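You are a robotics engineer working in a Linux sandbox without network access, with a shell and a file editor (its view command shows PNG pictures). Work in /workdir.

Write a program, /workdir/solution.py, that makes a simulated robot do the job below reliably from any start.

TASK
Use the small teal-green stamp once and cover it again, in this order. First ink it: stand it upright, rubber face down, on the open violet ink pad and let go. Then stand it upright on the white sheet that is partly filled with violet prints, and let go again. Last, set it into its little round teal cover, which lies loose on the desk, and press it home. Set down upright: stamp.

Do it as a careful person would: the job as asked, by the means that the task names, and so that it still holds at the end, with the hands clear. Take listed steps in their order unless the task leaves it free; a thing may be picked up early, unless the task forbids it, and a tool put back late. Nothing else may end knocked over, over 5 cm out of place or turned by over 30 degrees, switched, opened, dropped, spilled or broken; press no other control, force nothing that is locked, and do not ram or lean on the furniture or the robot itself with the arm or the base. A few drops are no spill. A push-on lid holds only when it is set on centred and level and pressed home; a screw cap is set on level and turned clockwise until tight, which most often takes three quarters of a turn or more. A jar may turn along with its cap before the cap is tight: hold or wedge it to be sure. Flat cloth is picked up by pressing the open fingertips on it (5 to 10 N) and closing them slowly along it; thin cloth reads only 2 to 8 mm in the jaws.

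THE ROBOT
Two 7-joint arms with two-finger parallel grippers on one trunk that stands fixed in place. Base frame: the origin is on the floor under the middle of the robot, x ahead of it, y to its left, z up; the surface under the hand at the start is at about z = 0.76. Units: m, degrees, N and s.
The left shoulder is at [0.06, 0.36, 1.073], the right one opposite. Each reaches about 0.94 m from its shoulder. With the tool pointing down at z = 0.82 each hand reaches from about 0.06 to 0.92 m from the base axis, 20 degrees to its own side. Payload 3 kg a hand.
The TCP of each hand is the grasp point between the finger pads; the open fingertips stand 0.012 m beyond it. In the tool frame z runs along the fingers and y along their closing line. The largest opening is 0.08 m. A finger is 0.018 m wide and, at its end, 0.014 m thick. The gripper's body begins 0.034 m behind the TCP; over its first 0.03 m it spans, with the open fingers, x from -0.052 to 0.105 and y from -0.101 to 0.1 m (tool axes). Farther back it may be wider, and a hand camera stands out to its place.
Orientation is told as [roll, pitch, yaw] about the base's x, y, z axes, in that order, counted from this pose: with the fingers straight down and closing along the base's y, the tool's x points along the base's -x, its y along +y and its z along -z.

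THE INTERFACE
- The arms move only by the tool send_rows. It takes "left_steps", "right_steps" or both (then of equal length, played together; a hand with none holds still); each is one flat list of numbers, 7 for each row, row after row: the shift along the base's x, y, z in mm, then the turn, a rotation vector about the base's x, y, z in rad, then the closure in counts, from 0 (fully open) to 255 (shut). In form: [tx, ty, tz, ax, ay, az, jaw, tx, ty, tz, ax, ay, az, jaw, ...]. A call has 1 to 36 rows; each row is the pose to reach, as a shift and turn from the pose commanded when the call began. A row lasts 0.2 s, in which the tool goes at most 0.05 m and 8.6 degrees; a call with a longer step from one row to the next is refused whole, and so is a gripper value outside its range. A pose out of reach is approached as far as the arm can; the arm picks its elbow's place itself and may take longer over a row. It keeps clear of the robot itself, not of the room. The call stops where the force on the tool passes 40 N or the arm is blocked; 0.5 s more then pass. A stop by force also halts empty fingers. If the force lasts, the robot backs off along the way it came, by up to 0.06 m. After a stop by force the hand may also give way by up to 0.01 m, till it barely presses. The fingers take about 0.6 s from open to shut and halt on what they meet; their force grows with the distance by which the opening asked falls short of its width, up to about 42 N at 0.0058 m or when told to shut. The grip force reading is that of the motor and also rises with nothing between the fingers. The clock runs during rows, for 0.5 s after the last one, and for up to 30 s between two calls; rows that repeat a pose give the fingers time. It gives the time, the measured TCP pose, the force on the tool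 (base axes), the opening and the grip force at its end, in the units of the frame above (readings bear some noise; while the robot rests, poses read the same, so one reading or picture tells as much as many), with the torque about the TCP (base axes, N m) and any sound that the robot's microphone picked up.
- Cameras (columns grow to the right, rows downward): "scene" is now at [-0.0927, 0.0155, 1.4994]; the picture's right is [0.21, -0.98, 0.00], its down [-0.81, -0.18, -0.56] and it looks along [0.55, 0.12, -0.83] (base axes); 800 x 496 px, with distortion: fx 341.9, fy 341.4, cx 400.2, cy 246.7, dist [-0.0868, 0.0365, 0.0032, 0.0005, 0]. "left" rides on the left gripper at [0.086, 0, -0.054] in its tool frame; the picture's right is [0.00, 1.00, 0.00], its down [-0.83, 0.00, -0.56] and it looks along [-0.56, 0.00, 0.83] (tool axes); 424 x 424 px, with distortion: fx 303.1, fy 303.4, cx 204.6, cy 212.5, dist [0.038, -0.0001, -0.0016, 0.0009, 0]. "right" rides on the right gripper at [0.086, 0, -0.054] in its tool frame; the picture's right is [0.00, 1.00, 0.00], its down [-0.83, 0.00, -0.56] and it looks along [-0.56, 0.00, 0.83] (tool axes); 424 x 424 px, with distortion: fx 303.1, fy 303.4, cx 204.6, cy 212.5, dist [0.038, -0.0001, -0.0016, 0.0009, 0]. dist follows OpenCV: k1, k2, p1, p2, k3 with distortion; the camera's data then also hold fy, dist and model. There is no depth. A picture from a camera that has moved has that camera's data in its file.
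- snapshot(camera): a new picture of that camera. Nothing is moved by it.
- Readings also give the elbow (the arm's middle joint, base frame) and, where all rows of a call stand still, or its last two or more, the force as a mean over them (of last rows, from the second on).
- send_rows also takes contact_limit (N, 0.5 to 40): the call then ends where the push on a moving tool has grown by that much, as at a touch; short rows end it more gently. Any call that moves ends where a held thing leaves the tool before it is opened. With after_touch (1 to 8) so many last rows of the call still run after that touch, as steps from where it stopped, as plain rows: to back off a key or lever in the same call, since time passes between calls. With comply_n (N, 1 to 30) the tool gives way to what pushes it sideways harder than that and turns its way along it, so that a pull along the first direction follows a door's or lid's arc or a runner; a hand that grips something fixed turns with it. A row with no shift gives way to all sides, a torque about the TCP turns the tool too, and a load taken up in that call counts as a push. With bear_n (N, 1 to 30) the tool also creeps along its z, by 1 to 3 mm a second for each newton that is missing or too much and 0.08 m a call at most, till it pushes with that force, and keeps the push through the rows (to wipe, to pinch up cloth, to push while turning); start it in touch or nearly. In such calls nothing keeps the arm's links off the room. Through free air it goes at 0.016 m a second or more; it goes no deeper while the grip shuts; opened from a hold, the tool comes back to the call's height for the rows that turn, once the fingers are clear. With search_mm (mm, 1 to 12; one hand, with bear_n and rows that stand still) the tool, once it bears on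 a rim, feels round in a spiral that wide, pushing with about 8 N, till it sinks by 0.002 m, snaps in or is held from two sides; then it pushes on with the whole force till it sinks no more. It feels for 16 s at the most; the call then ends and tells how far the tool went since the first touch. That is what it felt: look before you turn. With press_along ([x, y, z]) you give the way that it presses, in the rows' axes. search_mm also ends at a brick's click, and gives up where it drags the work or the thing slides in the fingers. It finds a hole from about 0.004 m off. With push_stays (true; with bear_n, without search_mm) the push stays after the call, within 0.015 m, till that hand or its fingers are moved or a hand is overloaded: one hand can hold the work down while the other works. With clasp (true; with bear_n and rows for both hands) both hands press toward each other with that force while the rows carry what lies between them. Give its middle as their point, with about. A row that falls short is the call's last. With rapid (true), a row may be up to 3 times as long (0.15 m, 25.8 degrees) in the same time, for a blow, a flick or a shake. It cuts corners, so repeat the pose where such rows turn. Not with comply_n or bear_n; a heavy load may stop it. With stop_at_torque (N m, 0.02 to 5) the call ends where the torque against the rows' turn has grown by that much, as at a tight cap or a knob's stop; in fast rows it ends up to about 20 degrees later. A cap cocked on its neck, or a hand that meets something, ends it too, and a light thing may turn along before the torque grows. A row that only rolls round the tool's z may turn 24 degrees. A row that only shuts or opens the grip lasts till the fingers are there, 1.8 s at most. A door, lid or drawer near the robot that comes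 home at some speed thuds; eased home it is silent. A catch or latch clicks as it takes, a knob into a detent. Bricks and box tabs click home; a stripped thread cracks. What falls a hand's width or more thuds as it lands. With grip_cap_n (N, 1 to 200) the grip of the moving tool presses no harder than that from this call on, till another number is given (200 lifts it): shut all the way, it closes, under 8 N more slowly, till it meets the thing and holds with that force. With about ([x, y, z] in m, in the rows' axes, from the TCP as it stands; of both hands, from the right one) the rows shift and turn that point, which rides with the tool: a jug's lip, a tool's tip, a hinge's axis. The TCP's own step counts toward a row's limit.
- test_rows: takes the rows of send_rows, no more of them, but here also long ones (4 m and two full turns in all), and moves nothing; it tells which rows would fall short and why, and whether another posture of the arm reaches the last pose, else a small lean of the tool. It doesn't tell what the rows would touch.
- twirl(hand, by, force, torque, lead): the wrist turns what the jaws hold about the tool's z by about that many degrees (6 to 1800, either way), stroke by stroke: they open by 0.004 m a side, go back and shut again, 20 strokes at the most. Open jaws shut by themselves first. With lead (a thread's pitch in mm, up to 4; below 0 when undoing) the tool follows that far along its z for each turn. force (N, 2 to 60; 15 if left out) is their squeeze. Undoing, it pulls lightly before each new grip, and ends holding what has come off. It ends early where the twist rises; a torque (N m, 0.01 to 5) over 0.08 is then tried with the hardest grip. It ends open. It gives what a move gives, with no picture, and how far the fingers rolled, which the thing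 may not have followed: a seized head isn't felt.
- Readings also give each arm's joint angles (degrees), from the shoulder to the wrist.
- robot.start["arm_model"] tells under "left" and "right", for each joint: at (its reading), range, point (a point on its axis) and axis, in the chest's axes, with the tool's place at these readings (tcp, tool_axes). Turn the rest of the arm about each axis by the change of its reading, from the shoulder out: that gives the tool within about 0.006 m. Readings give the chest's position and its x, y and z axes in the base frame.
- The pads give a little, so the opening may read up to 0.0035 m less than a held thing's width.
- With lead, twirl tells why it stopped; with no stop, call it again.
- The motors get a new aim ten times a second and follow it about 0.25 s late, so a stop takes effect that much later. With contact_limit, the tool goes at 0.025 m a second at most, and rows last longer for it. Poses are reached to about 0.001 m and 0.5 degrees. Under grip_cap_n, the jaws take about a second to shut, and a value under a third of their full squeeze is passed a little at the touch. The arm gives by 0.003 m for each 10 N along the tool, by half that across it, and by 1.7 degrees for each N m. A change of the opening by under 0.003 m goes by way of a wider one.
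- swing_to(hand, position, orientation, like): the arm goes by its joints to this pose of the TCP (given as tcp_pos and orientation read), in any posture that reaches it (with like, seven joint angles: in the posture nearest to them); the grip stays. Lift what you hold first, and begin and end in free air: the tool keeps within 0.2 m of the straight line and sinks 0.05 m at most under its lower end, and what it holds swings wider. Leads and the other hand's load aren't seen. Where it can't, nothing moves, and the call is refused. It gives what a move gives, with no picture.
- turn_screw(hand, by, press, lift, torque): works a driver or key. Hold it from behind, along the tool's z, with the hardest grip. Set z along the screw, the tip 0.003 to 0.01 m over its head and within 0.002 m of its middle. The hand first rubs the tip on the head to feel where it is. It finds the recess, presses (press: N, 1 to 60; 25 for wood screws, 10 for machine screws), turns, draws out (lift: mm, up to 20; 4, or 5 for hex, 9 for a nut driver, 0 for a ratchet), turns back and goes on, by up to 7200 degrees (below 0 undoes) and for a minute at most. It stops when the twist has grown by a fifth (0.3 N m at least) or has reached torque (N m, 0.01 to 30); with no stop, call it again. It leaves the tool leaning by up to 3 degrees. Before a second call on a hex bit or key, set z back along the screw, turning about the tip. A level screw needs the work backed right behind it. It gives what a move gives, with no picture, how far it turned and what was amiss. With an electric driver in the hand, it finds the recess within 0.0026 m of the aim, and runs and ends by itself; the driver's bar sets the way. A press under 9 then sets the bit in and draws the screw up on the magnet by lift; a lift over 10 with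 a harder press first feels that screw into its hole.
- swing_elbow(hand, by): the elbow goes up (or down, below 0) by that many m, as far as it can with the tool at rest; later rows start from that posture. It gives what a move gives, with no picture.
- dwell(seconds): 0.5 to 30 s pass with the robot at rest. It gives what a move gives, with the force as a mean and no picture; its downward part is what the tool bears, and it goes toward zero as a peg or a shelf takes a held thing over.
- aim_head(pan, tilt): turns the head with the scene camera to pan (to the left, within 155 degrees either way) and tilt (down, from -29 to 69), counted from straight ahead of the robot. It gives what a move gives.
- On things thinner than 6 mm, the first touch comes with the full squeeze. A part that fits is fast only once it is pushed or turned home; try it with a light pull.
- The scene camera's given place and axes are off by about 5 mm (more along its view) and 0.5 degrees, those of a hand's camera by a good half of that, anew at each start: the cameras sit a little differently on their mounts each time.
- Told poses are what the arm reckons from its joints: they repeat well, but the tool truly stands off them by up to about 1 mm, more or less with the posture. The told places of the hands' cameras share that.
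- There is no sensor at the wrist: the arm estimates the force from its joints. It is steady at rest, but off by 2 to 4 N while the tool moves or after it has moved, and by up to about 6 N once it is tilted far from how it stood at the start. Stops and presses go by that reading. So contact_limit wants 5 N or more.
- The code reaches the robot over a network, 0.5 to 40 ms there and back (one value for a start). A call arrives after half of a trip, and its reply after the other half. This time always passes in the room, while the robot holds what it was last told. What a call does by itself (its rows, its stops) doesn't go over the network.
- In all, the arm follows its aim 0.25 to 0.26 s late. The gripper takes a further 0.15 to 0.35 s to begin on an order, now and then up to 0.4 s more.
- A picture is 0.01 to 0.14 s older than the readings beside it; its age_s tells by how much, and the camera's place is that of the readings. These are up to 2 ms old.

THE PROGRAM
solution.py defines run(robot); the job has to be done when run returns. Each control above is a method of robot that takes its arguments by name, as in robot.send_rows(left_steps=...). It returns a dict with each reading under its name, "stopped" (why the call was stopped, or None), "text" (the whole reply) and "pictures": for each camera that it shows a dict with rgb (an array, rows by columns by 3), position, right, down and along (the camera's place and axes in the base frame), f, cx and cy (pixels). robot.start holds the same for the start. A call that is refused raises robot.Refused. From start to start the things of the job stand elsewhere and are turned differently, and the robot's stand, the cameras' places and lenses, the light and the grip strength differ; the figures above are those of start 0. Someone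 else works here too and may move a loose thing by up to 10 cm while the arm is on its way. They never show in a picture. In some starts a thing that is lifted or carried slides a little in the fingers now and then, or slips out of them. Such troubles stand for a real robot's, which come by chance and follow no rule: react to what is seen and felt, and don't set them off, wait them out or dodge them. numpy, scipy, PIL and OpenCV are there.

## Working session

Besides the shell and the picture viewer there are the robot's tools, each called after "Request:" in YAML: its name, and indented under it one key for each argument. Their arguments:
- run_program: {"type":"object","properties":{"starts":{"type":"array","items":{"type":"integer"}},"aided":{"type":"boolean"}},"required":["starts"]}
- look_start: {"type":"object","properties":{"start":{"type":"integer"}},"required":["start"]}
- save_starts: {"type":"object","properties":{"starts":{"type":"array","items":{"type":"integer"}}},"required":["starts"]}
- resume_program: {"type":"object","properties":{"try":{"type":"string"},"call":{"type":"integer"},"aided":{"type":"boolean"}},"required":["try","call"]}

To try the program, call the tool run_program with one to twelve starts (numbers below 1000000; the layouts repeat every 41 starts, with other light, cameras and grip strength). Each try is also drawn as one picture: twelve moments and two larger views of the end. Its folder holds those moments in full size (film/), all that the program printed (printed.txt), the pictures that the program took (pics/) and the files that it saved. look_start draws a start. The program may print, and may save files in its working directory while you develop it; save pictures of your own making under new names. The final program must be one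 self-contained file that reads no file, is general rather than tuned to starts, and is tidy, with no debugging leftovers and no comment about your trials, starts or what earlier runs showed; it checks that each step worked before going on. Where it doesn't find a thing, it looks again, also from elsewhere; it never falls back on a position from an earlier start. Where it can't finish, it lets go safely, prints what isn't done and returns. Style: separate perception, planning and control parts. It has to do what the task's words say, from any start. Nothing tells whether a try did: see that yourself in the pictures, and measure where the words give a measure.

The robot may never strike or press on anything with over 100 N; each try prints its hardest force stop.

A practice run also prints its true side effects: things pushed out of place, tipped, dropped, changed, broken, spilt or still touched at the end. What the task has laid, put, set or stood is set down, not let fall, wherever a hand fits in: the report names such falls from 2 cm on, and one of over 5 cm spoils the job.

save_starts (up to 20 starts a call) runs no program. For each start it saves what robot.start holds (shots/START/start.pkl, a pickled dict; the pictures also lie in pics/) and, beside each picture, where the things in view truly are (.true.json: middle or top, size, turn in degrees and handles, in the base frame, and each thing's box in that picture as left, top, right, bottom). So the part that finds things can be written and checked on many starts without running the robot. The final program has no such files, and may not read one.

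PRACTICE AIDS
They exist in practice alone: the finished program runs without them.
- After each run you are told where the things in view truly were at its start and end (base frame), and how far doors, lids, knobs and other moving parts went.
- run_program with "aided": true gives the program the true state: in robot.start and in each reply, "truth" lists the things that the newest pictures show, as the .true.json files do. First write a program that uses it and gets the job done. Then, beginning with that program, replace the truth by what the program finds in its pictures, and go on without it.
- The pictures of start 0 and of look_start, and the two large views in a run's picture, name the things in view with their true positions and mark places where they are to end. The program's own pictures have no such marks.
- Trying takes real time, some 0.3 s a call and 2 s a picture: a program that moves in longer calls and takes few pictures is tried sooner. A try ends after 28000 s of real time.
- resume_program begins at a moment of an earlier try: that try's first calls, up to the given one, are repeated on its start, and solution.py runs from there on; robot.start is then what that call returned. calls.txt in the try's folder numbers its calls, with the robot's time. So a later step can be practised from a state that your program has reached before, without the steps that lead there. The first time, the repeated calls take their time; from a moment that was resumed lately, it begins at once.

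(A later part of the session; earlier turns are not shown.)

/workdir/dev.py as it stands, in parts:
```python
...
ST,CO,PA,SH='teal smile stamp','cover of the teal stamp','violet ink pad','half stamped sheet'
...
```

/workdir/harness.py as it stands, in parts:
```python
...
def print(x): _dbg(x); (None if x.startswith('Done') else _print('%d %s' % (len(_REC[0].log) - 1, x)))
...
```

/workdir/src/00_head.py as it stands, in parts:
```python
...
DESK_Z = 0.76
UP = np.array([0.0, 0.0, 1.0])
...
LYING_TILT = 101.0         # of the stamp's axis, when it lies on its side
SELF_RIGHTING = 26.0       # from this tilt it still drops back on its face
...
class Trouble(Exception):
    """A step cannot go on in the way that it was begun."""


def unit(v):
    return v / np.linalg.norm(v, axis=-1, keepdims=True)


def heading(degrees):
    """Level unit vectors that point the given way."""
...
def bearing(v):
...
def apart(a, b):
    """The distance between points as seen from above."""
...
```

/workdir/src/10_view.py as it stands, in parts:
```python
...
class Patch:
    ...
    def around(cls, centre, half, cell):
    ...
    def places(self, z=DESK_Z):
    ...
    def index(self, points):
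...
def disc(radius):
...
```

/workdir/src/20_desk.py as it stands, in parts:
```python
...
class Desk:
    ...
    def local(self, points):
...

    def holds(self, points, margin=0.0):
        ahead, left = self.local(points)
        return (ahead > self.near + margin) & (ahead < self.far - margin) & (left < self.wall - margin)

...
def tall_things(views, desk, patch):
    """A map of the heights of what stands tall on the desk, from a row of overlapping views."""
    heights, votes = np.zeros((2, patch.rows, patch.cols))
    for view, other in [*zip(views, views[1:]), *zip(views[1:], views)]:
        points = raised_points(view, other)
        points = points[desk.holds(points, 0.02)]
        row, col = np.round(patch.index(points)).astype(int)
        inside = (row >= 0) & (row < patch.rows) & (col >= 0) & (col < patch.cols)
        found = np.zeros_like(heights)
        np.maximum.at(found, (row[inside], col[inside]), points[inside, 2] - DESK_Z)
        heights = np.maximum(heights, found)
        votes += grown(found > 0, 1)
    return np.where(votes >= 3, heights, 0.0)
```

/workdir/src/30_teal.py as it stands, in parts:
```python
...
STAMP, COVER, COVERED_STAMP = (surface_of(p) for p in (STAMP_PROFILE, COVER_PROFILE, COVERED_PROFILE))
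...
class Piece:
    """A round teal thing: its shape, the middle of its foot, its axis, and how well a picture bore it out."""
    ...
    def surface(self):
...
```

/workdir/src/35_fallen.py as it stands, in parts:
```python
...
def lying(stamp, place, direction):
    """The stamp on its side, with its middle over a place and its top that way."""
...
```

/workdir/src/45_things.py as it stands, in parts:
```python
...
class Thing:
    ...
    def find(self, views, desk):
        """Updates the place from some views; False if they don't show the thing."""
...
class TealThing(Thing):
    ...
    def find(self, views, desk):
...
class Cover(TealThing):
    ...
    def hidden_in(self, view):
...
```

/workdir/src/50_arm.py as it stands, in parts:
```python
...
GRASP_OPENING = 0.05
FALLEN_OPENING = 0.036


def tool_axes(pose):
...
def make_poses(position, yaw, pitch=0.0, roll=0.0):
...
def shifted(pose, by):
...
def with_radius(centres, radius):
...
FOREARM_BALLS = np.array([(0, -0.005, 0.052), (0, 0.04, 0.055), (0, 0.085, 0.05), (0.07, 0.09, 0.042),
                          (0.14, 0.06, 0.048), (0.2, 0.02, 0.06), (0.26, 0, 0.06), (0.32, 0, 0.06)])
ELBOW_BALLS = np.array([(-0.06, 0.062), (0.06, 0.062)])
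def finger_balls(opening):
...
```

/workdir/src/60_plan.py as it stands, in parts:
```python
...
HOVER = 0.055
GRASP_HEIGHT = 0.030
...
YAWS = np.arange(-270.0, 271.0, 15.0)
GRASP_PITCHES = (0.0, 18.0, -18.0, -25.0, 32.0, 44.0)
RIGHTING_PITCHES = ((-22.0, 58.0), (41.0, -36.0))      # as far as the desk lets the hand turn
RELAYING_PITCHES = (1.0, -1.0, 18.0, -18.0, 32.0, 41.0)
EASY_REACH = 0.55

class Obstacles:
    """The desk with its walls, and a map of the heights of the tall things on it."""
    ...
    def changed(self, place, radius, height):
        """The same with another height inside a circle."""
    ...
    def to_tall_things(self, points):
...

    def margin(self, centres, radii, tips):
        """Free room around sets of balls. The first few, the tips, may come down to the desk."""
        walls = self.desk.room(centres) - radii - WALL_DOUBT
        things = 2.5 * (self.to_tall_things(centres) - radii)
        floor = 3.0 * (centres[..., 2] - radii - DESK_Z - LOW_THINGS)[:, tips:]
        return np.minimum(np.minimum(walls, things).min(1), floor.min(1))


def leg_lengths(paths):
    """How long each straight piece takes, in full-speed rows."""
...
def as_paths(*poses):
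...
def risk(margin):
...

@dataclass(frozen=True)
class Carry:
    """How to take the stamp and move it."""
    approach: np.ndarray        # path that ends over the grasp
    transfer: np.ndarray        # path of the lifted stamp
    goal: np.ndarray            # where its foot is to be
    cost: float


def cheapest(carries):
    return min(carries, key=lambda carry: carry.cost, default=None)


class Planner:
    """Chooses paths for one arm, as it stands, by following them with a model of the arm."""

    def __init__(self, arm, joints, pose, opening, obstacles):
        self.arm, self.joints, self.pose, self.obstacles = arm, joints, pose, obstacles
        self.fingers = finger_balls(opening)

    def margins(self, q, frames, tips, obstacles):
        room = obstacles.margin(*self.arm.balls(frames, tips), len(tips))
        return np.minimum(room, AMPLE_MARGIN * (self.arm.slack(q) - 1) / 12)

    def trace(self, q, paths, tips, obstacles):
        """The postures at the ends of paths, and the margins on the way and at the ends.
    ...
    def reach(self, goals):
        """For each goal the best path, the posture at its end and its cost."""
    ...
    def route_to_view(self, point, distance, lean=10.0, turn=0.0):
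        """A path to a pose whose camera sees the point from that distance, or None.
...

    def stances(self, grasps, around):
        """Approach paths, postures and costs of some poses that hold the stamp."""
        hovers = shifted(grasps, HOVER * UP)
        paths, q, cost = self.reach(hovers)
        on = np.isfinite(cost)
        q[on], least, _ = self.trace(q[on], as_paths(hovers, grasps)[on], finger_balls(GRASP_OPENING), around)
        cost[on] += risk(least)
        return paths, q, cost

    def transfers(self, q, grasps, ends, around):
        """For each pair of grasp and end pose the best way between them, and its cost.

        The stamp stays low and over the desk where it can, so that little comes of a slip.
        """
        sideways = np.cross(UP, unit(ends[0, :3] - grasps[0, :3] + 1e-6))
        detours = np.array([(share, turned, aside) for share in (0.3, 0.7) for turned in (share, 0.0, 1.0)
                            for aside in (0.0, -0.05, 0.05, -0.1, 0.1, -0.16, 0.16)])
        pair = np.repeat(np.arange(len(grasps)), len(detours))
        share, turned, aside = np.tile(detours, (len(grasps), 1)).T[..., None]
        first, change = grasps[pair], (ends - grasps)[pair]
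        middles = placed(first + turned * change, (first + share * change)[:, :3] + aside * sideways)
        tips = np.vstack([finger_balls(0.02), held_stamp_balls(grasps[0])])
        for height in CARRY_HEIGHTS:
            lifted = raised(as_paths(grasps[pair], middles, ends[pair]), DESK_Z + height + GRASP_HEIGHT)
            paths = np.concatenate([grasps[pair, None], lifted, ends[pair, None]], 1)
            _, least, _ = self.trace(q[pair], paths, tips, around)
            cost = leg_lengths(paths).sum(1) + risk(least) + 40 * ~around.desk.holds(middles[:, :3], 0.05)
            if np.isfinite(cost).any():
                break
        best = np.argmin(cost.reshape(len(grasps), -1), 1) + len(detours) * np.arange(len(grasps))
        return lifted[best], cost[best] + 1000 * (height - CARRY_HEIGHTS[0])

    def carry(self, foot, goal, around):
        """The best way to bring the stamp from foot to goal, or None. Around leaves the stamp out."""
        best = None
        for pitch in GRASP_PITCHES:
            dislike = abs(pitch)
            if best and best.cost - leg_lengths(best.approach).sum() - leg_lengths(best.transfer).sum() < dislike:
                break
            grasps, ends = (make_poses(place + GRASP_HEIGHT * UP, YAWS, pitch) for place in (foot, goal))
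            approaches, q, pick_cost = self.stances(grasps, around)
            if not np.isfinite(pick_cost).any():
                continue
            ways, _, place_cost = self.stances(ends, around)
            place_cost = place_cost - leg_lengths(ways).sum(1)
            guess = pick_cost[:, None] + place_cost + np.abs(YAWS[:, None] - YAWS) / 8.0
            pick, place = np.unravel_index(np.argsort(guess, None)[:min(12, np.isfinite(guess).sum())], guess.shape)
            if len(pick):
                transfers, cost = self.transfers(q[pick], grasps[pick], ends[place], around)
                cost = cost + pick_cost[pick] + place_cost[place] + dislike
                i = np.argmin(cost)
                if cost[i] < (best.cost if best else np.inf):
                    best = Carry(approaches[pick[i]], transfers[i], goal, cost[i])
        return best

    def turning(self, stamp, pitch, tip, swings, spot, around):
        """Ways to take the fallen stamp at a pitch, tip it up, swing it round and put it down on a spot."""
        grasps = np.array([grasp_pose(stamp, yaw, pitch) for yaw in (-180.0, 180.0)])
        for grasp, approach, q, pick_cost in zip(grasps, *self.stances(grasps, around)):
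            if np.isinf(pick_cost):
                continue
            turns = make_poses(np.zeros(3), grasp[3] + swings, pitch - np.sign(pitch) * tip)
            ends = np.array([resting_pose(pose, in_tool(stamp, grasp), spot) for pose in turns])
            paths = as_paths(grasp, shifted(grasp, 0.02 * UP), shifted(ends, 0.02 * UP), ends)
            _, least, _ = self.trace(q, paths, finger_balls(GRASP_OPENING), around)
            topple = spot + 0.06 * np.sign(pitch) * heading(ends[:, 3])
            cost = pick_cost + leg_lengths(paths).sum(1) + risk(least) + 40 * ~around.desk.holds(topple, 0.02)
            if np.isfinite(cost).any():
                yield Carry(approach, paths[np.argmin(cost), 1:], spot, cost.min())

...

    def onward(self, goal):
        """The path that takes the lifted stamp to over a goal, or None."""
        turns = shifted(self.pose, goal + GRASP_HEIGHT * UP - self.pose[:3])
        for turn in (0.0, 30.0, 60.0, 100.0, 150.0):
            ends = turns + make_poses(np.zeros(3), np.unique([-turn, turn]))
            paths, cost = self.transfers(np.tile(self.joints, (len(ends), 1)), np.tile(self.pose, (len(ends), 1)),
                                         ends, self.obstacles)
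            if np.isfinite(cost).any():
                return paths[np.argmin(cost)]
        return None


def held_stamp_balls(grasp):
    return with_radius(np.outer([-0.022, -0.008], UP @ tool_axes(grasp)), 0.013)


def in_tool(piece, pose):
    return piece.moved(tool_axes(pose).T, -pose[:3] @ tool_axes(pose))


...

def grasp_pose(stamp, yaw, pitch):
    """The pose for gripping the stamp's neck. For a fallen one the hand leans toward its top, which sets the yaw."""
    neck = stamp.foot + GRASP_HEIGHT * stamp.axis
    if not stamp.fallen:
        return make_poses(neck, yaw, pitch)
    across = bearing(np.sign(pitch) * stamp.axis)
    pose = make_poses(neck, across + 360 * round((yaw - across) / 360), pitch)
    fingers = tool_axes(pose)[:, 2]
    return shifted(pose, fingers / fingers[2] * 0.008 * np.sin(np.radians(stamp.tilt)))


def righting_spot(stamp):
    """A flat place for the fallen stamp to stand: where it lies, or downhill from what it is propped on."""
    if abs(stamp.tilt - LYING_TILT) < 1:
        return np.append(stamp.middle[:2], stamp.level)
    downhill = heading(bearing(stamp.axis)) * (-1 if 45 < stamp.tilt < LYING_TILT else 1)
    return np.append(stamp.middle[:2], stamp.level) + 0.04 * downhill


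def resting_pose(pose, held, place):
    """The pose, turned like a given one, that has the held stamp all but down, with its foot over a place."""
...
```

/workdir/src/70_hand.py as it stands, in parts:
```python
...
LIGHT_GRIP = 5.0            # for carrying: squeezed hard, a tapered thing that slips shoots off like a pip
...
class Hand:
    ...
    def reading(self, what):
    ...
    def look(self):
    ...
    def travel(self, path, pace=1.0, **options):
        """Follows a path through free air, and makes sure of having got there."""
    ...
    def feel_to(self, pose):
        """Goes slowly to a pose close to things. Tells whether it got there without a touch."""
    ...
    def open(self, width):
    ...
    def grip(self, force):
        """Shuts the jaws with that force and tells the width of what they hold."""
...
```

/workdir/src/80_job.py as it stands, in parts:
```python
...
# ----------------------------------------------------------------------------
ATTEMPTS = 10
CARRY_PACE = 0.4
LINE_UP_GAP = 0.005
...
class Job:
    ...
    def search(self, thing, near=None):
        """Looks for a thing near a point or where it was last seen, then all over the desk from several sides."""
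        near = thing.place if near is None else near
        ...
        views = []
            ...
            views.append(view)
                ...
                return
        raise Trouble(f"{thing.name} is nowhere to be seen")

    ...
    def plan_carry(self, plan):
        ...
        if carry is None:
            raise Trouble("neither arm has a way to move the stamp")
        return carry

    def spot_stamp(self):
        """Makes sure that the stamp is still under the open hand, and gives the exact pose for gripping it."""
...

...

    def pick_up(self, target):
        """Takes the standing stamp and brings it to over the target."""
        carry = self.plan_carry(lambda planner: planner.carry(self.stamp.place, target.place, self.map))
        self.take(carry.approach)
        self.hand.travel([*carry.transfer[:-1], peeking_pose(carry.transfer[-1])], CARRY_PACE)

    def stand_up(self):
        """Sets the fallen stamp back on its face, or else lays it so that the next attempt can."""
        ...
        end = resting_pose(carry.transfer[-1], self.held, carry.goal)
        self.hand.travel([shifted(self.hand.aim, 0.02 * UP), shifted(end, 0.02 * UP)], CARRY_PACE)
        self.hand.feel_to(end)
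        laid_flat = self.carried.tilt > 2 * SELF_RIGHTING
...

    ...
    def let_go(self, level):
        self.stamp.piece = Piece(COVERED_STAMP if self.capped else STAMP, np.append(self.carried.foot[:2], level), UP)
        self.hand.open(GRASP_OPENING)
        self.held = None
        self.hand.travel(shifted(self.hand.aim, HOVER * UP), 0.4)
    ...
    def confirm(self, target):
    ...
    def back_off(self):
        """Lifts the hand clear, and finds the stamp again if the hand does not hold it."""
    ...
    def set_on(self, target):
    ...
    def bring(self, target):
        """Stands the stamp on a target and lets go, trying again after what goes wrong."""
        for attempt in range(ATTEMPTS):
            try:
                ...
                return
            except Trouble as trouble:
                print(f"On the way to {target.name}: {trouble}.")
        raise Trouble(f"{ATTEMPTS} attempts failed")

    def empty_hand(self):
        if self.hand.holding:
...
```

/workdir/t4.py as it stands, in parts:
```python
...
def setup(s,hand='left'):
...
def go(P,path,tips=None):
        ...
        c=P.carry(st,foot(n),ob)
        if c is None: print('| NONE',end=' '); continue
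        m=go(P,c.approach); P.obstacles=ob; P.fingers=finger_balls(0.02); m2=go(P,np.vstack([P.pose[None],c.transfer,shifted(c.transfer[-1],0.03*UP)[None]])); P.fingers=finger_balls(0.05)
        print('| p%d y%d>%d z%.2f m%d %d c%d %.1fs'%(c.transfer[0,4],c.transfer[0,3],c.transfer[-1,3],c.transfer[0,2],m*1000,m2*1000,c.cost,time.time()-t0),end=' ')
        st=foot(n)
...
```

View /workdir/v/a.png

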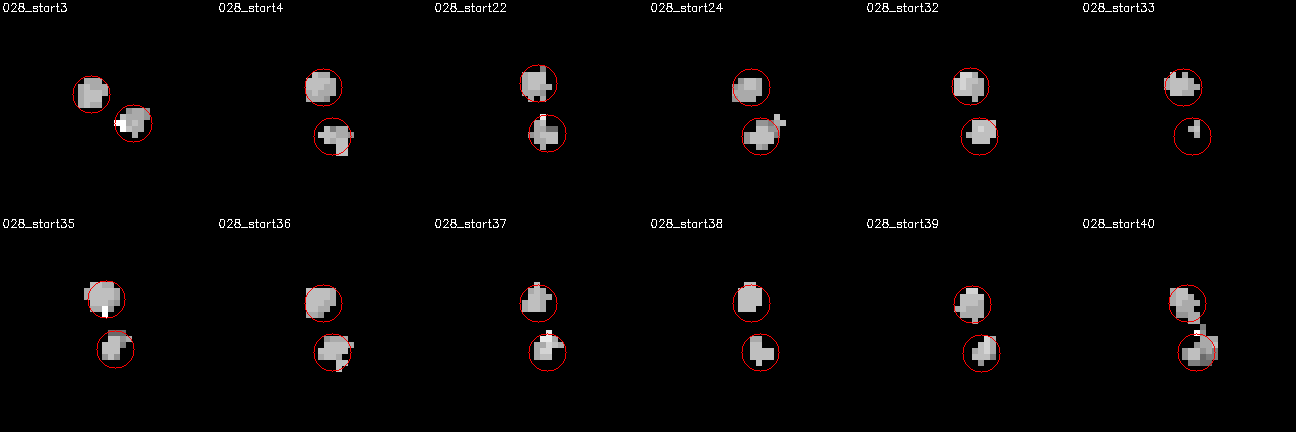

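```bash
cd /workdir && cat > ed.py <<'E'
def sub(f,a,b,n=1):
    f='/workdir/src/'+f; s=open(f).read(); assert s.count(a)==n,(f,a,s.count(a)); open(f,'w').write(s.replace(a,b))
def between(f,a,b,new):
    f='/workdir/src/'+f; s=open(f).read(); i=s.index(a); j=s.index(b,i) if b else len(s); open(f,'w').write(s[:i]+new+s[j:])
E
python3 - <<'E'
from ed import *
sub('00_head.py','''    """A step cannot go on in the way that it was begun."""
''','''    """A step cannot go on in the way that it was begun."""
    weight = 1


class DeadEnd(Trouble):
    """Trouble that another attempt is unlikely to get past."""
    weight = 4
''')
sub('20_desk.py',"    return np.where(votes >= 3, heights, 0.0)","    return cv2.dilate(np.where(votes >= 3, heights, 0.0), disc(1))")
sub('50_arm.py',"FALLEN_OPENING = 0.036\n","NECK_OPENING = 0.034        # for the fallen stamp, taken across its neck\nENDS_OPENING = 0.054        # or by its ends\n")
sub('50_arm.py',"(0.26, 0, 0.06), (0.32, 0, 0.06)])","(0.28, 0, 0.06), (0.36, 0, 0.064)])")
f='60_plan.py'
sub(f,"RELAYING_PITCHES = (1.0, -1.0, 18.0, -18.0, 32.0, 41.0)","RELAYING_PITCHES = (0.0, 18.0, -18.0, 32.0, 41.0)")
sub(f,'''    def margin(self, centres, radii, tips):''','''    def hazard(self, paths):
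        """How much of each path runs where a dropped stamp may leave the desk or end up hard to get at."""
        points = np.linspace(paths[:, :-1, :3], paths[:, 1:, :3], 12) * [1, 1, 0]
        rooms = np.array([(self.desk.local(points)[0] - self.desk.near) / 0.12, self.desk.room(points) / 0.12,
                          self.to_tall_things(points) / 0.08])
        return ((np.maximum(1 - rooms, 0) ** 2).sum(0).mean(0) * apart(paths[:, :-1], paths[:, 1:])).sum(1)

    def margin(self, centres, radii, tips):''')
sub(f,'''    approach: np.ndarray        # path that ends over the grasp
''','''    approach: np.ndarray        # path that ends over the grasp
    grasp: np.ndarray
    opening: float
''')
sub(f,"def stances(self, grasps, around):","def stances(self, grasps, opening, around):")
sub(f,"as_paths(hovers, grasps)[on], finger_balls(GRASP_OPENING), around)","as_paths(hovers, grasps)[on], finger_balls(opening), around)")
sub(f,"The stamp stays low and over the desk where it can, so that little comes of a slip.","The stamp stays low and over open desk where it can, so that little comes of a slip.")
sub(f,"tips = np.vstack([finger_balls(0.02), held_stamp_balls(grasps[0])])","tips = np.vstack([finger_balls(0.02), stamp_balls(Piece(STAMP, grasps[0, :3] - GRASP_HEIGHT * UP, UP), grasps[0])])")
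sub(f,"risk(least) + 40 * ~around.desk.holds(middles[:, :3], 0.05)","risk(least) + 250 * around.hazard(lifted)")
sub(f,"self.stances(grasps, around)\n            if not","self.stances(grasps, GRASP_OPENING, around)\n            if not")
sub(f,"self.stances(ends, around)","self.stances(ends, GRASP_OPENING, around)")
sub(f,"Carry(approaches[pick[i]], transfers[i], goal, cost[i])","Carry(approaches[pick[i]], grasps[pick[i]], GRASP_OPENING, transfers[i], goal, cost[i])")
between(f,"    def turning(","    def onward(",'''    def turning(self, stamp, facing, pitch, tip, swings, spot, around):
        """Ways to take the fallen stamp, tip it up, swing it round and put it down on a spot.

        Facing is the hand's yaw from the stamp's axis.
        """
        forward = round(heading(facing)[0])
        opening = NECK_OPENING if forward else ENDS_OPENING
        grasps = fallen_grasps(stamp, facing, pitch)
        for grasp, approach, q, pick_cost in zip(grasps, *self.stances(grasps, opening, around)):
            if np.isinf(pick_cost):
                continue
            turns = make_poses(np.zeros(3), grasp[3] + swings, pitch - forward * tip)
            ends = np.array([resting_pose(pose, in_tool(stamp, grasp), spot) for pose in turns])
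            paths = as_paths(grasp, shifted(grasp, 0.02 * UP), shifted(ends, 0.02 * UP), ends)
            _, least, _ = self.trace(q, paths, np.vstack([finger_balls(opening), stamp_balls(stamp, grasp)]), around)
            topple = spot + 0.06 * heading(bearing(stamp.axis) + swings)
            cost = pick_cost + leg_lengths(paths).sum(1) + risk(least) + 40 * ~around.desk.holds(topple, 0.02)
            if np.isfinite(cost).any():
                yield Carry(approach, grasp, opening, paths[np.argmin(cost), 1:], spot, cost.min())

    def righting(self, stamp, around):
        """The best way to turn the fallen stamp up so far that it settles on its face, or None."""
        ways, swings = [], np.arange(-180.0, 181.0, 15.0)
        for facing, pitch, utmost in RIGHTING_GRASPS:
            tip = min(stamp.tilt, abs(utmost - pitch))
            if stamp.tilt - tip < SELF_RIGHTING:
                ways += self.turning(stamp, facing, pitch, tip, swings, righting_spot(stamp), around)
        return cheapest(ways)

    def relaying(self, stamp, clearings, around):
        """A way to lay the fallen stamp flat with its top toward the shoulder, where it can be righted; or None."""
        room = np.minimum(around.desk.room(clearings) / 2, around.to_tall_things(clearings))
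        drawbacks = (apart(clearings, stamp.middle) + 3 * np.abs(apart(clearings, self.arm.shoulder) - EASY_REACH)
                     - 5 * np.minimum(room, 0.12))
        tip = stamp.tilt - LYING_TILT
        for spot in (righting_spot(stamp), *clearings[np.argsort(drawbacks)[:12:3]]):
            inward = bearing(self.arm.shoulder - spot)
            laid = lying(stamp, spot, inward)
            if not self.righting(laid, around):
                continue
            swings = inward - bearing(stamp.axis) + np.array([-360.0, 0.0, 360.0])
            place = np.append(laid.foot[:2], spot[2])
            for facings in ((0.0, 180.0), (90.0, -90.0) if abs(tip) < 25 else ()):
                best = cheapest(way for facing in facings for pitch in RELAYING_PITCHES
                                for way in self.turning(stamp, facing, pitch, tip, swings, place, around))
                if best:
                    return best
        return None

''')
sub(f,"RIGHTING_PITCHES = ((-22.0, 58.0), (41.0, -36.0))      # as far as the desk lets the hand turn","RIGHTING_GRASPS = ((180.0, -22.0, 58.0), (0.0, 41.0, -36.0))      # facing, and the pitches that the desk allows")
between(f,"def held_stamp_balls","def in_tool",'''def stamp_balls(stamp, grasp):
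    held = in_tool(stamp, grasp)
    return with_radius(held.foot + np.outer([0.008, 0.022], held.axis), 0.013)


''')
between(f,"def grasp_pose","def righting_spot",'''def fallen_grasps(stamp, facing, pitch):
    """Two poses, a whole turn apart, for gripping the fallen stamp across its neck or, facing sideways, by its ends."""
    endwise = abs(facing) == 90
    point, clearance = (stamp.middle, 0.006) if endwise else (stamp.foot + GRASP_HEIGHT * stamp.axis, 0.008)
    poses = make_poses(point, (bearing(stamp.axis) + facing) % 360 - np.array([360.0, 0.0]), pitch)
    fingers = tool_axes(poses[0])[:, 2]
    return shifted(poses, fingers / fingers[2] * clearance * np.sin(np.radians(stamp.tilt)))


''')
f='80_job.py'
sub(f,"ATTEMPTS = 10\n","PATIENCE = 12               # for each step, in weights of trouble\n")
sub(f,'raise Trouble(f"{thing.name} is nowhere to be seen")','raise DeadEnd(f"{thing.name} is nowhere to be seen")')
sub(f,'raise Trouble("neither arm has a way to move the stamp")','raise DeadEnd("neither arm has a way to move the stamp")')
between(f,"    def spot_stamp(","    def pick_up(",'''    def spot_stamp(self, expected):
        """Makes sure that the stamp is still under the open hand, and tells how far it is from where expected."""
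        found = self.stamp.find([self.cover.hidden_in(self.hand.look())], self.desk) and self.stamp.piece
        if not found or apart(found.middle, expected.middle) > 0.012 or found.axis @ expected.axis < 0.95:
            raise Trouble("the stamp is not where it was")
        return found.middle - expected.middle

    def take(self, carry):
        hand, expected = self.hand, self.stamp.piece
        hand.jaws = carry.opening
        hand.travel(carry.approach)
        grasp = shifted(carry.grasp, self.spot_stamp(expected))
        hand.travel(shifted(grasp, 0.04 * UP), 0.5)
        if hand.feel_to(grasp):
            hand.feel_to(shifted(carry.grasp, self.spot_stamp(expected)))
        elif not expected.fallen or hand.aim[2] > grasp[2] + 0.008:
            raise Trouble("the hand met something on its way down to the stamp")
        if not 0.012 < hand.grip(LIGHT_GRIP) < carry.opening - 0.005:
            hand.open(carry.opening)
            raise Trouble("the fingers missed the stamp")
        self.grasped = self.held = in_tool(self.stamp.piece, hand.pose)

''')
sub(f,"self.take(carry.approach)","self.take(carry)",2)
sub(f,'''        self.hand.open(GRASP_OPENING)
        self.held = None''','''        self.hand.open(max(GRASP_OPENING, self.hand.reading("opening") + 0.014))
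        self.held = None''')
between(f,"        for attempt in range(ATTEMPTS):","    def empty_hand",'''        spent = 0
        while spent < PATIENCE:
            try:
                if spent:
                    self.back_off()
                if self.stamp.piece.fallen:
                    self.stand_up()
                if not self.capped:
                    self.set_on(target)
                self.confirm(target)
                return
            except Trouble as trouble:
                print(f"On the way to {target.name}: {trouble}.")
                spent += trouble.weight
        raise Trouble("too many attempts failed")

''')
sub(f,'''    except Trouble as trouble:
        print(f"Gave up''','''    except Exception as trouble:        # whatever it was, the stamp is put down and the hand is cleared
        print(f"Gave up''')
E
grep -n "FALLEN_OPENING\|grasp_pose\|ATTEMPTS" src/*; cat > t31.py <<'E'
from t4 import *
rng=np.random.default_rng(int(sys.argv[1])); res=[]
for s in map(int,sys.argv[2:]):
    d,T,desk,ob,arm,q,pose=setup(s); _,_,_,_,rarm,rq,rpose=setup(s,'right')
    m=np.array(T[SH]['centre']); t=desk.turn; talls=[m+a*heading(t)+l*heading(t+90) for a,l in ((0.015,0.126),(0.048,0.132))]
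    ob=Obstacles(desk)
    for c in talls: ob=ob.changed(c,0.012,0.045)
    G=ob.patch.places()[::6,::6].reshape(-1,3); G=G[desk.holds(G,0.06)&(desk.local(G)[0]<desk.near+0.3)&(desk.local(G)[1]>desk.wall-0.85)]
    for n,tt in T.items():
        if n==ST or 'size' not in tt or max(tt['size'])>0.4: continue
        G=G[apart(G,np.array(tt['centre']))>0.035+0.5*max(tt['size'][:2])]
    P=Planner(arm,q,pose,0.05,ob); go(P,P.route_to_view(desk.place(desk.near+0.25,desk.wall-0.5),0.42)); q0,p0=P.joints,P.pose
    out=''
    for k in range(4):
        while True:
            m=talls[rng.integers(2)]+(0.02+0.03*rng.random())*heading(rng.random()*360); m[2]=DESK_Z
            st=lying(Piece(STAMP,m,UP),m,rng.random()*360)
            gap=min(apart(st.surface,c).min() for c in talls)-0.0125
            if gap>0: break
        P.joints,P.pose=q0,p0; P.obstacles=ob; r=P.route_to_view(m,0.26,32,60)
        if r is not None: go(P,r)
        P.obstacles=ob.changed(m,0.014,0.026); t0=time.time()
        for h,f in (('L',lambda:P.righting(st,ob)),('l',lambda:P.relaying(st,G,ob))):
            c=f()
            if c: break
        res.append(('e' if c.opening>0.04 else h) if c else 'N')
        out+=' | %s gap %.0f %s %.0fs'%(res[-1],1000*gap,'' if c is None else 'p%d c%d'%(c.grasp[4],c.cost),time.time()-t0)
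    print(s,out,flush=True)
print({k:res.count(k) for k in 'LleN'})
E
(python3 t31.py 1 0 3 5 8 12 24 > o1.txt &  python3 t31.py 2 33 36 38 14 17 20 > o2.txt; wait); cat o1.txt o2.txt
```

```text
0  | e gap 9 p0 c80 2s | l gap 3 p32 c43 2s | e gap 20 p-18 c17 2s | L gap 9 p41 c138 0s
3  | e gap 4 p-18 c57 3s | e gap 8 p18 c102 2s | L gap 12 p41 c127 0s | l gap 14 p18 c34 1s
5  | N gap 2  5s | L gap 11 p41 c123 0s | N gap 9  4s | N gap 1  3s
8  | L gap 2 p41 c137 0s | N gap 3  6s | N gap 10  7s | N gap 2  6s
12  | L gap 17 p-22 c133 0s | e gap 8 p0 c81 2s | N gap 10  6s | e gap 8 p0 c60 3s
24  | N gap 5  4s | N gap 14  5s | N gap 18  6s | l gap 1 p18 c76 1s
{'L': 5, 'l': 3, 'e': 6, 'N': 10}
33  | N gap 7  4s | l gap 5 p0 c105 3s | e gap 2 p0 c94 2s | N gap 17  2s
36  | N gap 14  4s | e gap 1 p0 c123 1s | N gap 6  3s | e gap 14 p-18 c40 3s
38  | e gap 8 p-18 c30 7s | l gap 4 p18 c72 1s | l gap 13 p0 c97 1s | L gap 2 p41 c138 0s
14  | L gap 19 p41 c144 0s | l gap 9 p41 c153 2s | L gap 11 p41 c122 0s | N gap 7  6s
17  | e gap 3 p-18 c92 2s | e gap 4 p-18 c50 2s | l gap 1 p41 c178 4s | N gap 2  7s
20  | N gap 15  6s | L gap 7 p41 c139 0s | N gap 16  7s | e gap 3 p-18 c105 6s
{'L': 4, 'l': 5, 'e': 7, 'N': 8}
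```

```bash
cd /workdir && python3 - <<'E'
s=open('t31.py').read()
s=s.replace("        res.append(","""        if c is None:
            out+=' ['+' '.join('%d/%d'%(f,p) for f in (0.,180.,90.,-90.) for p in RELAYING_PITCHES if np.isfinite(P.stances(fallen_grasps(st,f,p),NECK_OPENING if abs(f)!=90 else ENDS_OPENING,ob)[2]).any())+']'
        res.append(""")
open('t31.py','w').write(s)
E
(python3 t31.py 1 0 3 5 8 12 24 > o1.txt &  python3 t31.py 2 33 36 38 14 17 20 > o2.txt; wait); cat o1.txt o2.txt | grep -o "\[[^]]*\] | N gap [0-9]*"
```

```text
[] | N gap 2
[] | N gap 9
[0/18 180/0 180/-18] | N gap 1
[] | N gap 3
[90/0 90/-18 -90/0 -90/18] | N gap 10
[90/0 90/18 90/32 90/41 -90/0 -90/-18] | N gap 2
[] | N gap 10
[] | N gap 5
[0/32 0/41] | N gap 14
[90/0] | N gap 18
[] | N gap 7
[] | N gap 17
[] | N gap 14
[] | N gap 6
[] | N gap 7
[0/0 0/18 180/0 180/-18] | N gap 2
[0/0 0/18 0/-18 0/32 180/32] | N gap 15
[0/0 0/18 180/0 180/-18 90/0 90/-18 -90/0 -90/18 -90/32 -90/41] | N gap 16
```

```bash
cd /workdir && python3 - <<'E'
from ed import *
sub('50_arm.py',"NECK_OPENING = 0.034        # for the fallen stamp, taken across its neck\nENDS_OPENING = 0.054        # or by its ends\n","")
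f='60_plan.py'
between(f,"    def turning(","    def onward(",'''    def holds(self, stamp, facing, pitches, around):
        """The ways to take the fallen stamp with the hand's yaw that far from its axis."""
        grasps, opening = fallen_grasps(stamp, facing, pitches)
        return [Hold(approach, grasp, opening, q, cost)
                for grasp, approach, q, cost in zip(grasps, *self.stances(grasps, opening, around)) if cost < np.inf]

    def turning(self, stamp, hold, tip, swings, spot, around):
        """The best way to tip the fallen stamp up, swing it round and put it down on a spot, or None."""
        grasp = hold.grasp
        forward = heading(grasp[3]) @ heading(bearing(stamp.axis))
        turns = make_poses(np.zeros(3), grasp[3] + swings, grasp[4] - forward * tip)
        ends = np.array([resting_pose(pose, in_tool(stamp, grasp), spot) for pose in turns])
        tips = np.vstack([finger_balls(hold.opening), stamp_balls(stamp, grasp)])
        topple = spot + 0.06 * heading(bearing(stamp.axis) + swings)
        for lift in TURNING_LIFTS:
            paths = as_paths(grasp, shifted(grasp, lift * UP), shifted(ends, lift * UP), ends)
            _, least, _ = self.trace(hold.joints, paths, tips, around)
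            cost = leg_lengths(paths).sum(1) + risk(least) + 40 * ~around.desk.holds(topple, 0.02) + 2000 * lift
            if np.isfinite(cost).any():
                return Carry(hold, paths[np.argmin(cost), 1:3], spot, hold.cost + cost.min())
        return None

    def righting(self, stamp, around):
        """The best way to turn the fallen stamp up so far that it settles on its face, or None."""
        ways, swings = [], np.arange(-180.0, 181.0, 15.0)
        for facing, pitch, utmost in RIGHTING_GRASPS:
            tip = min(stamp.tilt, abs(utmost - pitch))
            if stamp.tilt - tip < SELF_RIGHTING:
                ways += [self.turning(stamp, hold, tip, swings, righting_spot(stamp), around)
                         for hold in self.holds(stamp, facing, [pitch], around)]
        return cheapest(ways)

    def relaying(self, stamp, clearings, around):
        """A way to lay the fallen stamp flat with its top toward the shoulder, where it can be righted; or None."""
        tip = stamp.tilt - LYING_TILT
        holds = [hold for facing in range(0, 360, 30 if abs(tip) < 25 else 180)
                 for hold in self.holds(stamp, facing, RELAYING_PITCHES, around)]
        holds.sort(key=lambda hold: hold.cost + abs(hold.grasp[4]) + 1000 * hold.opening)
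        room = np.minimum(around.desk.room(clearings) / 2, around.to_tall_things(clearings))
        drawbacks = (apart(clearings, stamp.middle) + 3 * np.abs(apart(clearings, self.arm.shoulder) - EASY_REACH)
                     - 5 * np.minimum(room, 0.12))
        for spot in (righting_spot(stamp), *clearings[np.argsort(drawbacks)[:18:3]]):
            inward = bearing(self.arm.shoulder - spot)
            laid = lying(stamp, spot, inward)
            if holds and self.righting(laid, around):
                swings = inward - bearing(stamp.axis) + np.array([-360.0, 0.0, 360.0])
                place = np.append(laid.foot[:2], spot[2])
                best = cheapest(self.turning(stamp, hold, tip, swings, place, around) for hold in holds[:8])
                if best:
                    return best
        return None

''')
between(f,"@dataclass(frozen=True)\nclass Carry","class Planner",'''@dataclass(frozen=True)
class Hold:
    """How to take the stamp."""
    approach: np.ndarray        # path that ends over the grasp
    grasp: np.ndarray
    opening: float
    joints: np.ndarray          # the arm's posture at the grasp
    cost: float


@dataclass(frozen=True)
class Carry:
    """How to take the stamp and move it."""
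    hold: Hold
    transfer: np.ndarray        # path of the lifted stamp
    goal: np.ndarray            # where its foot is to be
    cost: float


def cheapest(carries):
    return min(filter(None, carries), key=lambda carry: carry.cost, default=None)


''')
between(f,"    def carry(","    def holds(",'''    def carrying(self, foot, goal, pitch, around):
        """The best way to bring the stamp from foot to goal with the hand at a given pitch, or None."""
        grasps, ends = (make_poses(place + GRASP_HEIGHT * UP, YAWS, pitch) for place in (foot, goal))
        approaches, q, pick_cost = self.stances(grasps, GRASP_OPENING, around)
        if np.isinf(pick_cost).all():
            return None
        ways, _, place_cost = self.stances(ends, GRASP_OPENING, around)
        if np.isinf(place_cost).all():
            return None
        place_cost = place_cost - leg_lengths(ways).sum(1)
        guess = pick_cost[:, None] + place_cost + np.abs(YAWS[:, None] - YAWS) / 8.0
        picks, places = np.unravel_index(np.argsort(guess, None)[:min(12, np.isfinite(guess).sum())], guess.shape)
        transfers, costs = self.transfers(q[picks], grasps[picks], ends[places], around)
        return cheapest(Carry(Hold(approaches[i], grasps[i], GRASP_OPENING, q[i], pick_cost[i]), transfer, goal,
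                              pick_cost[i] + cost + place_cost[j] + abs(pitch))
                        for i, j, transfer, cost in zip(picks, places, transfers, costs) if cost < np.inf)

    def carry(self, foot, goal, around):
        """The best way to bring the stamp from foot to goal, or None. Around leaves the stamp out."""
        best = None
        for pitch in GRASP_PITCHES:
            if best and best.cost - sum(leg_lengths(p).sum() for p in (best.hold.approach, best.transfer)) < abs(pitch):
                break
            best = cheapest([best, self.carrying(foot, goal, pitch, around)])
        return best

''')
sub(f,"EASY_REACH = 0.55","TURNING_LIFTS = (0.02, 0.047)\nEASY_REACH = 0.55")
between(f,"def fallen_grasps","def righting_spot",'''def fallen_grasps(stamp, facing, pitches):
    """Poses that grip the fallen stamp across its neck, or else about its middle, and the opening that they need."""
    point, clearance = (stamp.middle, 0.006) if facing % 180 else (stamp.foot + GRASP_HEIGHT * stamp.axis, 0.008)
    yaws = (bearing(stamp.axis) + facing) % 360 - np.array([[360.0], [0.0]])
    poses = make_poses(point, yaws, np.array(pitches)).reshape(-1, 6)
    tools = tool_axes(poses)
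    poses = shifted(poses, tools[..., 2] / tools[:, 2:, 2] * clearance * np.sin(np.radians(stamp.tilt)))
    x, y, z = np.moveaxis((stamp.surface.reshape(-1, 3) - poses[:, None, :3]) @ tools, -1, 0)
    return poses, 2 * np.abs(y[(np.abs(x) < 0.012) & (z < 0.014)]).max() + 0.011


''')
f='80_job.py'
sub(f,"def take(self, carry):","def take(self, hold):")
sub(f,"self.take(carry)","self.take(carry.hold)",2)
sub(f,"carry.opening","hold.opening",3)
sub(f,"carry.approach","hold.approach")
sub(f,"carry.grasp","hold.grasp",2)
sub(f,"hold.opening - 0.005","hold.opening - 0.003")
sub(f,'''        self.hand.travel([shifted(self.hand.aim, 0.02 * UP), shifted(end, 0.02 * UP)], CARRY_PACE)
''','''        lift = (carry.transfer[0] - carry.hold.grasp)[:3]
        self.hand.travel([shifted(self.hand.aim, lift), shifted(end, lift)], CARRY_PACE)
''')
s=open('t31.py').read()
import re
s=s[:s.index("        if c is None:\n            out+=' ['")]+s[s.index("        res.append("):]
s=s.replace("c.opening","c.hold.opening").replace("'p%d c%d'%(c.grasp[4],c.cost)","'p%d o%d c%d z%d'%(c.hold.grasp[4],1000*c.hold.opening,c.cost,1000*(c.transfer[0,2]-c.hold.grasp[2]))")
open('t31.py','w').write(s)
E
sed -i 's/c\.approach/c.hold.approach/' t4.py
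(python3 t31.py 1 0 3 5 8 12 24 > o1.txt &  python3 t31.py 2 33 36 38 14 17 20 > o2.txt; wait); cat o1.txt o2.txt
```

```text
0  | e gap 9 p0 o52 c188 z47 2s | e gap 3 p0 o47 c189 z47 2s | L gap 20 p41 o29 c174 z20 0s | L gap 9 p41 o29 c178 z20 0s
3  | e gap 4 p18 o53 c95 z20 2s | e gap 8 p18 o53 c86 z20 2s | L gap 12 p41 o29 c165 z20 0s | e gap 14 p18 o47 c57 z20 2s
5  | e gap 2 p-18 o47 c214 z47 2s | L gap 11 p41 o29 c163 z20 0s | N gap 9  1s | l gap 1 p-18 o36 c225 z47 2s
8  | L gap 2 p41 o29 c177 z20 0s | e gap 3 p18 o47 c83 z20 2s | e gap 10 p18 o52 c147 z47 2s | N gap 2  5s
12  | L gap 17 p-22 o30 c171 z20 0s | e gap 8 p0 o53 c214 z47 2s | e gap 10 p18 o53 c177 z47 2s | e gap 8 p32 o53 c80 z20 2s
24  | N gap 5  1s | L gap 14 p41 o29 c245 z47 0s | e gap 18 p0 o52 c173 z47 2s | l gap 1 p0 o31 c203 z47 2s
{'L': 7, 'l': 2, 'e': 12, 'N': 3}
33  | e gap 7 p18 o53 c257 z47 2s | l gap 5 p18 o36 c175 z47 2s | e gap 2 p-18 o53 c118 z20 2s | N gap 17  1s
36  | N gap 14  1s | e gap 1 p32 o53 c118 z20 2s | N gap 6  1s | e gap 14 p0 o53 c167 z47 2s
38  | e gap 8 p-18 o52 c133 z47 2s | l gap 4 p18 o31 c113 z20 2s | l gap 13 p0 o31 c137 z20 2s | L gap 2 p41 o29 c178 z20 0s
14  | L gap 19 p41 o29 c184 z20 0s | e gap 9 p0 o47 c170 z47 2s | L gap 11 p41 o29 c162 z20 0s | N gap 7  4s
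17  | e gap 3 p-18 o52 c132 z20 2s | e gap 4 p-18 o52 c90 z20 3s | e gap 1 p0 o47 c163 z20 2s | e gap 2 p-18 o53 c196 z47 2s
20  | e gap 15 p0 o47 c149 z47 2s | L gap 7 p41 o29 c179 z20 0s | e gap 16 p18 o47 c168 z47 2s | e gap 3 p32 o52 c160 z47 2s
{'L': 4, 'l': 3, 'e': 13, 'N': 4}
```

```bash
cd /workdir && python3 - <<'E'
s=open('t31.py').read()
s=s.replace("        res.append(","""        if c is None:
            print('m',m-talls[0],m-talls[1],'axis',bearing(st.axis),'pose',P.pose)
            for f in range(0,360,30):
                g,o=fallen_grasps(st,f,[0.,18.,-18.]); hv=shifted(g,HOVER*UP); paths,qq,cost=P.reach(hv)
                on=np.isfinite(cost); _,least,_=P.trace(qq[on],as_paths(hv,g)[on],finger_balls(o),ob)
                print('  ',f,'o %.0f'%(1000*o),cost.round(),(1000*least).round())
        res.append(""")
open('t32.py','w').write(s)
E
python3 t32.py 2 33 36
```

```text
m [ 0.071 -0.002  0.   ] [ 0.038 -0.008  0.   ] axis -114.09666396853493 pose [ 0.712 -0.093  0.924 28.593  2.     0.   ]
   0 o 31 [inf inf inf inf inf inf] []
   30 o 47 [inf inf 18. inf inf inf] [-27.]
   60 o 53 [inf inf 11. inf inf inf] [-8.]
   90 o 53 [inf inf  8. inf inf inf] [-8.]
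   120 o 53 [inf inf inf inf inf  4.] [-8.]
   150 o 47 [inf inf inf inf inf  3.] [-8.]
   180 o 31 [inf inf inf inf inf inf] []
   210 o 47 [inf inf inf inf 49. inf] [-27.]
   240 o 53 [inf 37. inf inf inf inf] [-8.]
   270 o 53 [inf 33. inf inf inf inf] [-8.]
   300 o 53 [inf 29. inf inf inf inf] [-8.]
   330 o 47 [inf 27. inf inf inf inf] [-8.]
33  | e gap 7 p18 o53 c257 z47 2s | l gap 5 p18 o36 c175 z47 2s | e gap 2 p-18 o53 c118 z20 2s | N gap 17  2s
m [ 0.04 -0.04  0.  ] [ 0.007 -0.046  0.   ] axis 114.53277622153477 pose [ 0.727 -0.069  0.924 14.987  2.     0.   ]
   0 o 31 [inf 64. inf inf inf inf] [-8.]
   30 o 47 [inf 32. inf inf inf inf] [-8.]
   60 o 53 [inf 30. inf inf inf inf] [-27.]
   90 o 53 [inf 27. inf inf inf inf] [-17.]
   120 o 53 [inf inf inf inf inf inf] []
   150 o 47 [inf inf 35. inf inf inf] [-9000.]
   180 o 31 [inf inf 11. inf inf inf] [-8.]
   210 o 47 [inf inf  7. inf inf inf] [-8.]
   240 o 53 [inf inf  6. inf inf inf] [-27.]
   270 o 53 [inf inf inf inf inf  5.] [-17.]
   300 o 53 [inf inf inf inf inf inf] []
   330 o 47 [inf inf inf inf 33. inf] [-9000.]
m [ 0.024 -0.033  0.   ] [-0.009 -0.039  0.   ] axis -128.0029430860137 pose [ 0.715 -0.075  0.924 29.841  2.     0.   ]
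   0 o 31 [inf 34. inf inf inf inf] [-9000.]
   30 o 47 [inf inf 17. inf inf inf] [-8.]
   60 o 53 [inf inf 13. inf inf inf] [-8.]
   90 o 53 [inf inf 11. inf inf inf] [-27.]
   120 o 53 [inf inf  9. inf inf inf] [-27.]
   150 o 47 [inf inf inf inf inf  6.] [-27.]
   180 o 31 [inf inf inf inf inf  7.] [-9000.]
   210 o 47 [inf inf inf inf  8. inf] [-8.]
   240 o 53 [inf 72. inf inf inf inf] [-8.]
   270 o 53 [inf 36. inf inf inf inf] [-27.]
   300 o 53 [inf 33. inf inf inf inf] [-27.]
   330 o 47 [inf 29. inf inf inf inf] [-27.]
36  | N gap 14  2s | e gap 1 p32 o53 c118 z20 2s | N gap 6  2s | e gap 14 p0 o53 c167 z47 2s
{'L': 0, 'l': 1, 'e': 4, 'N': 3}
```

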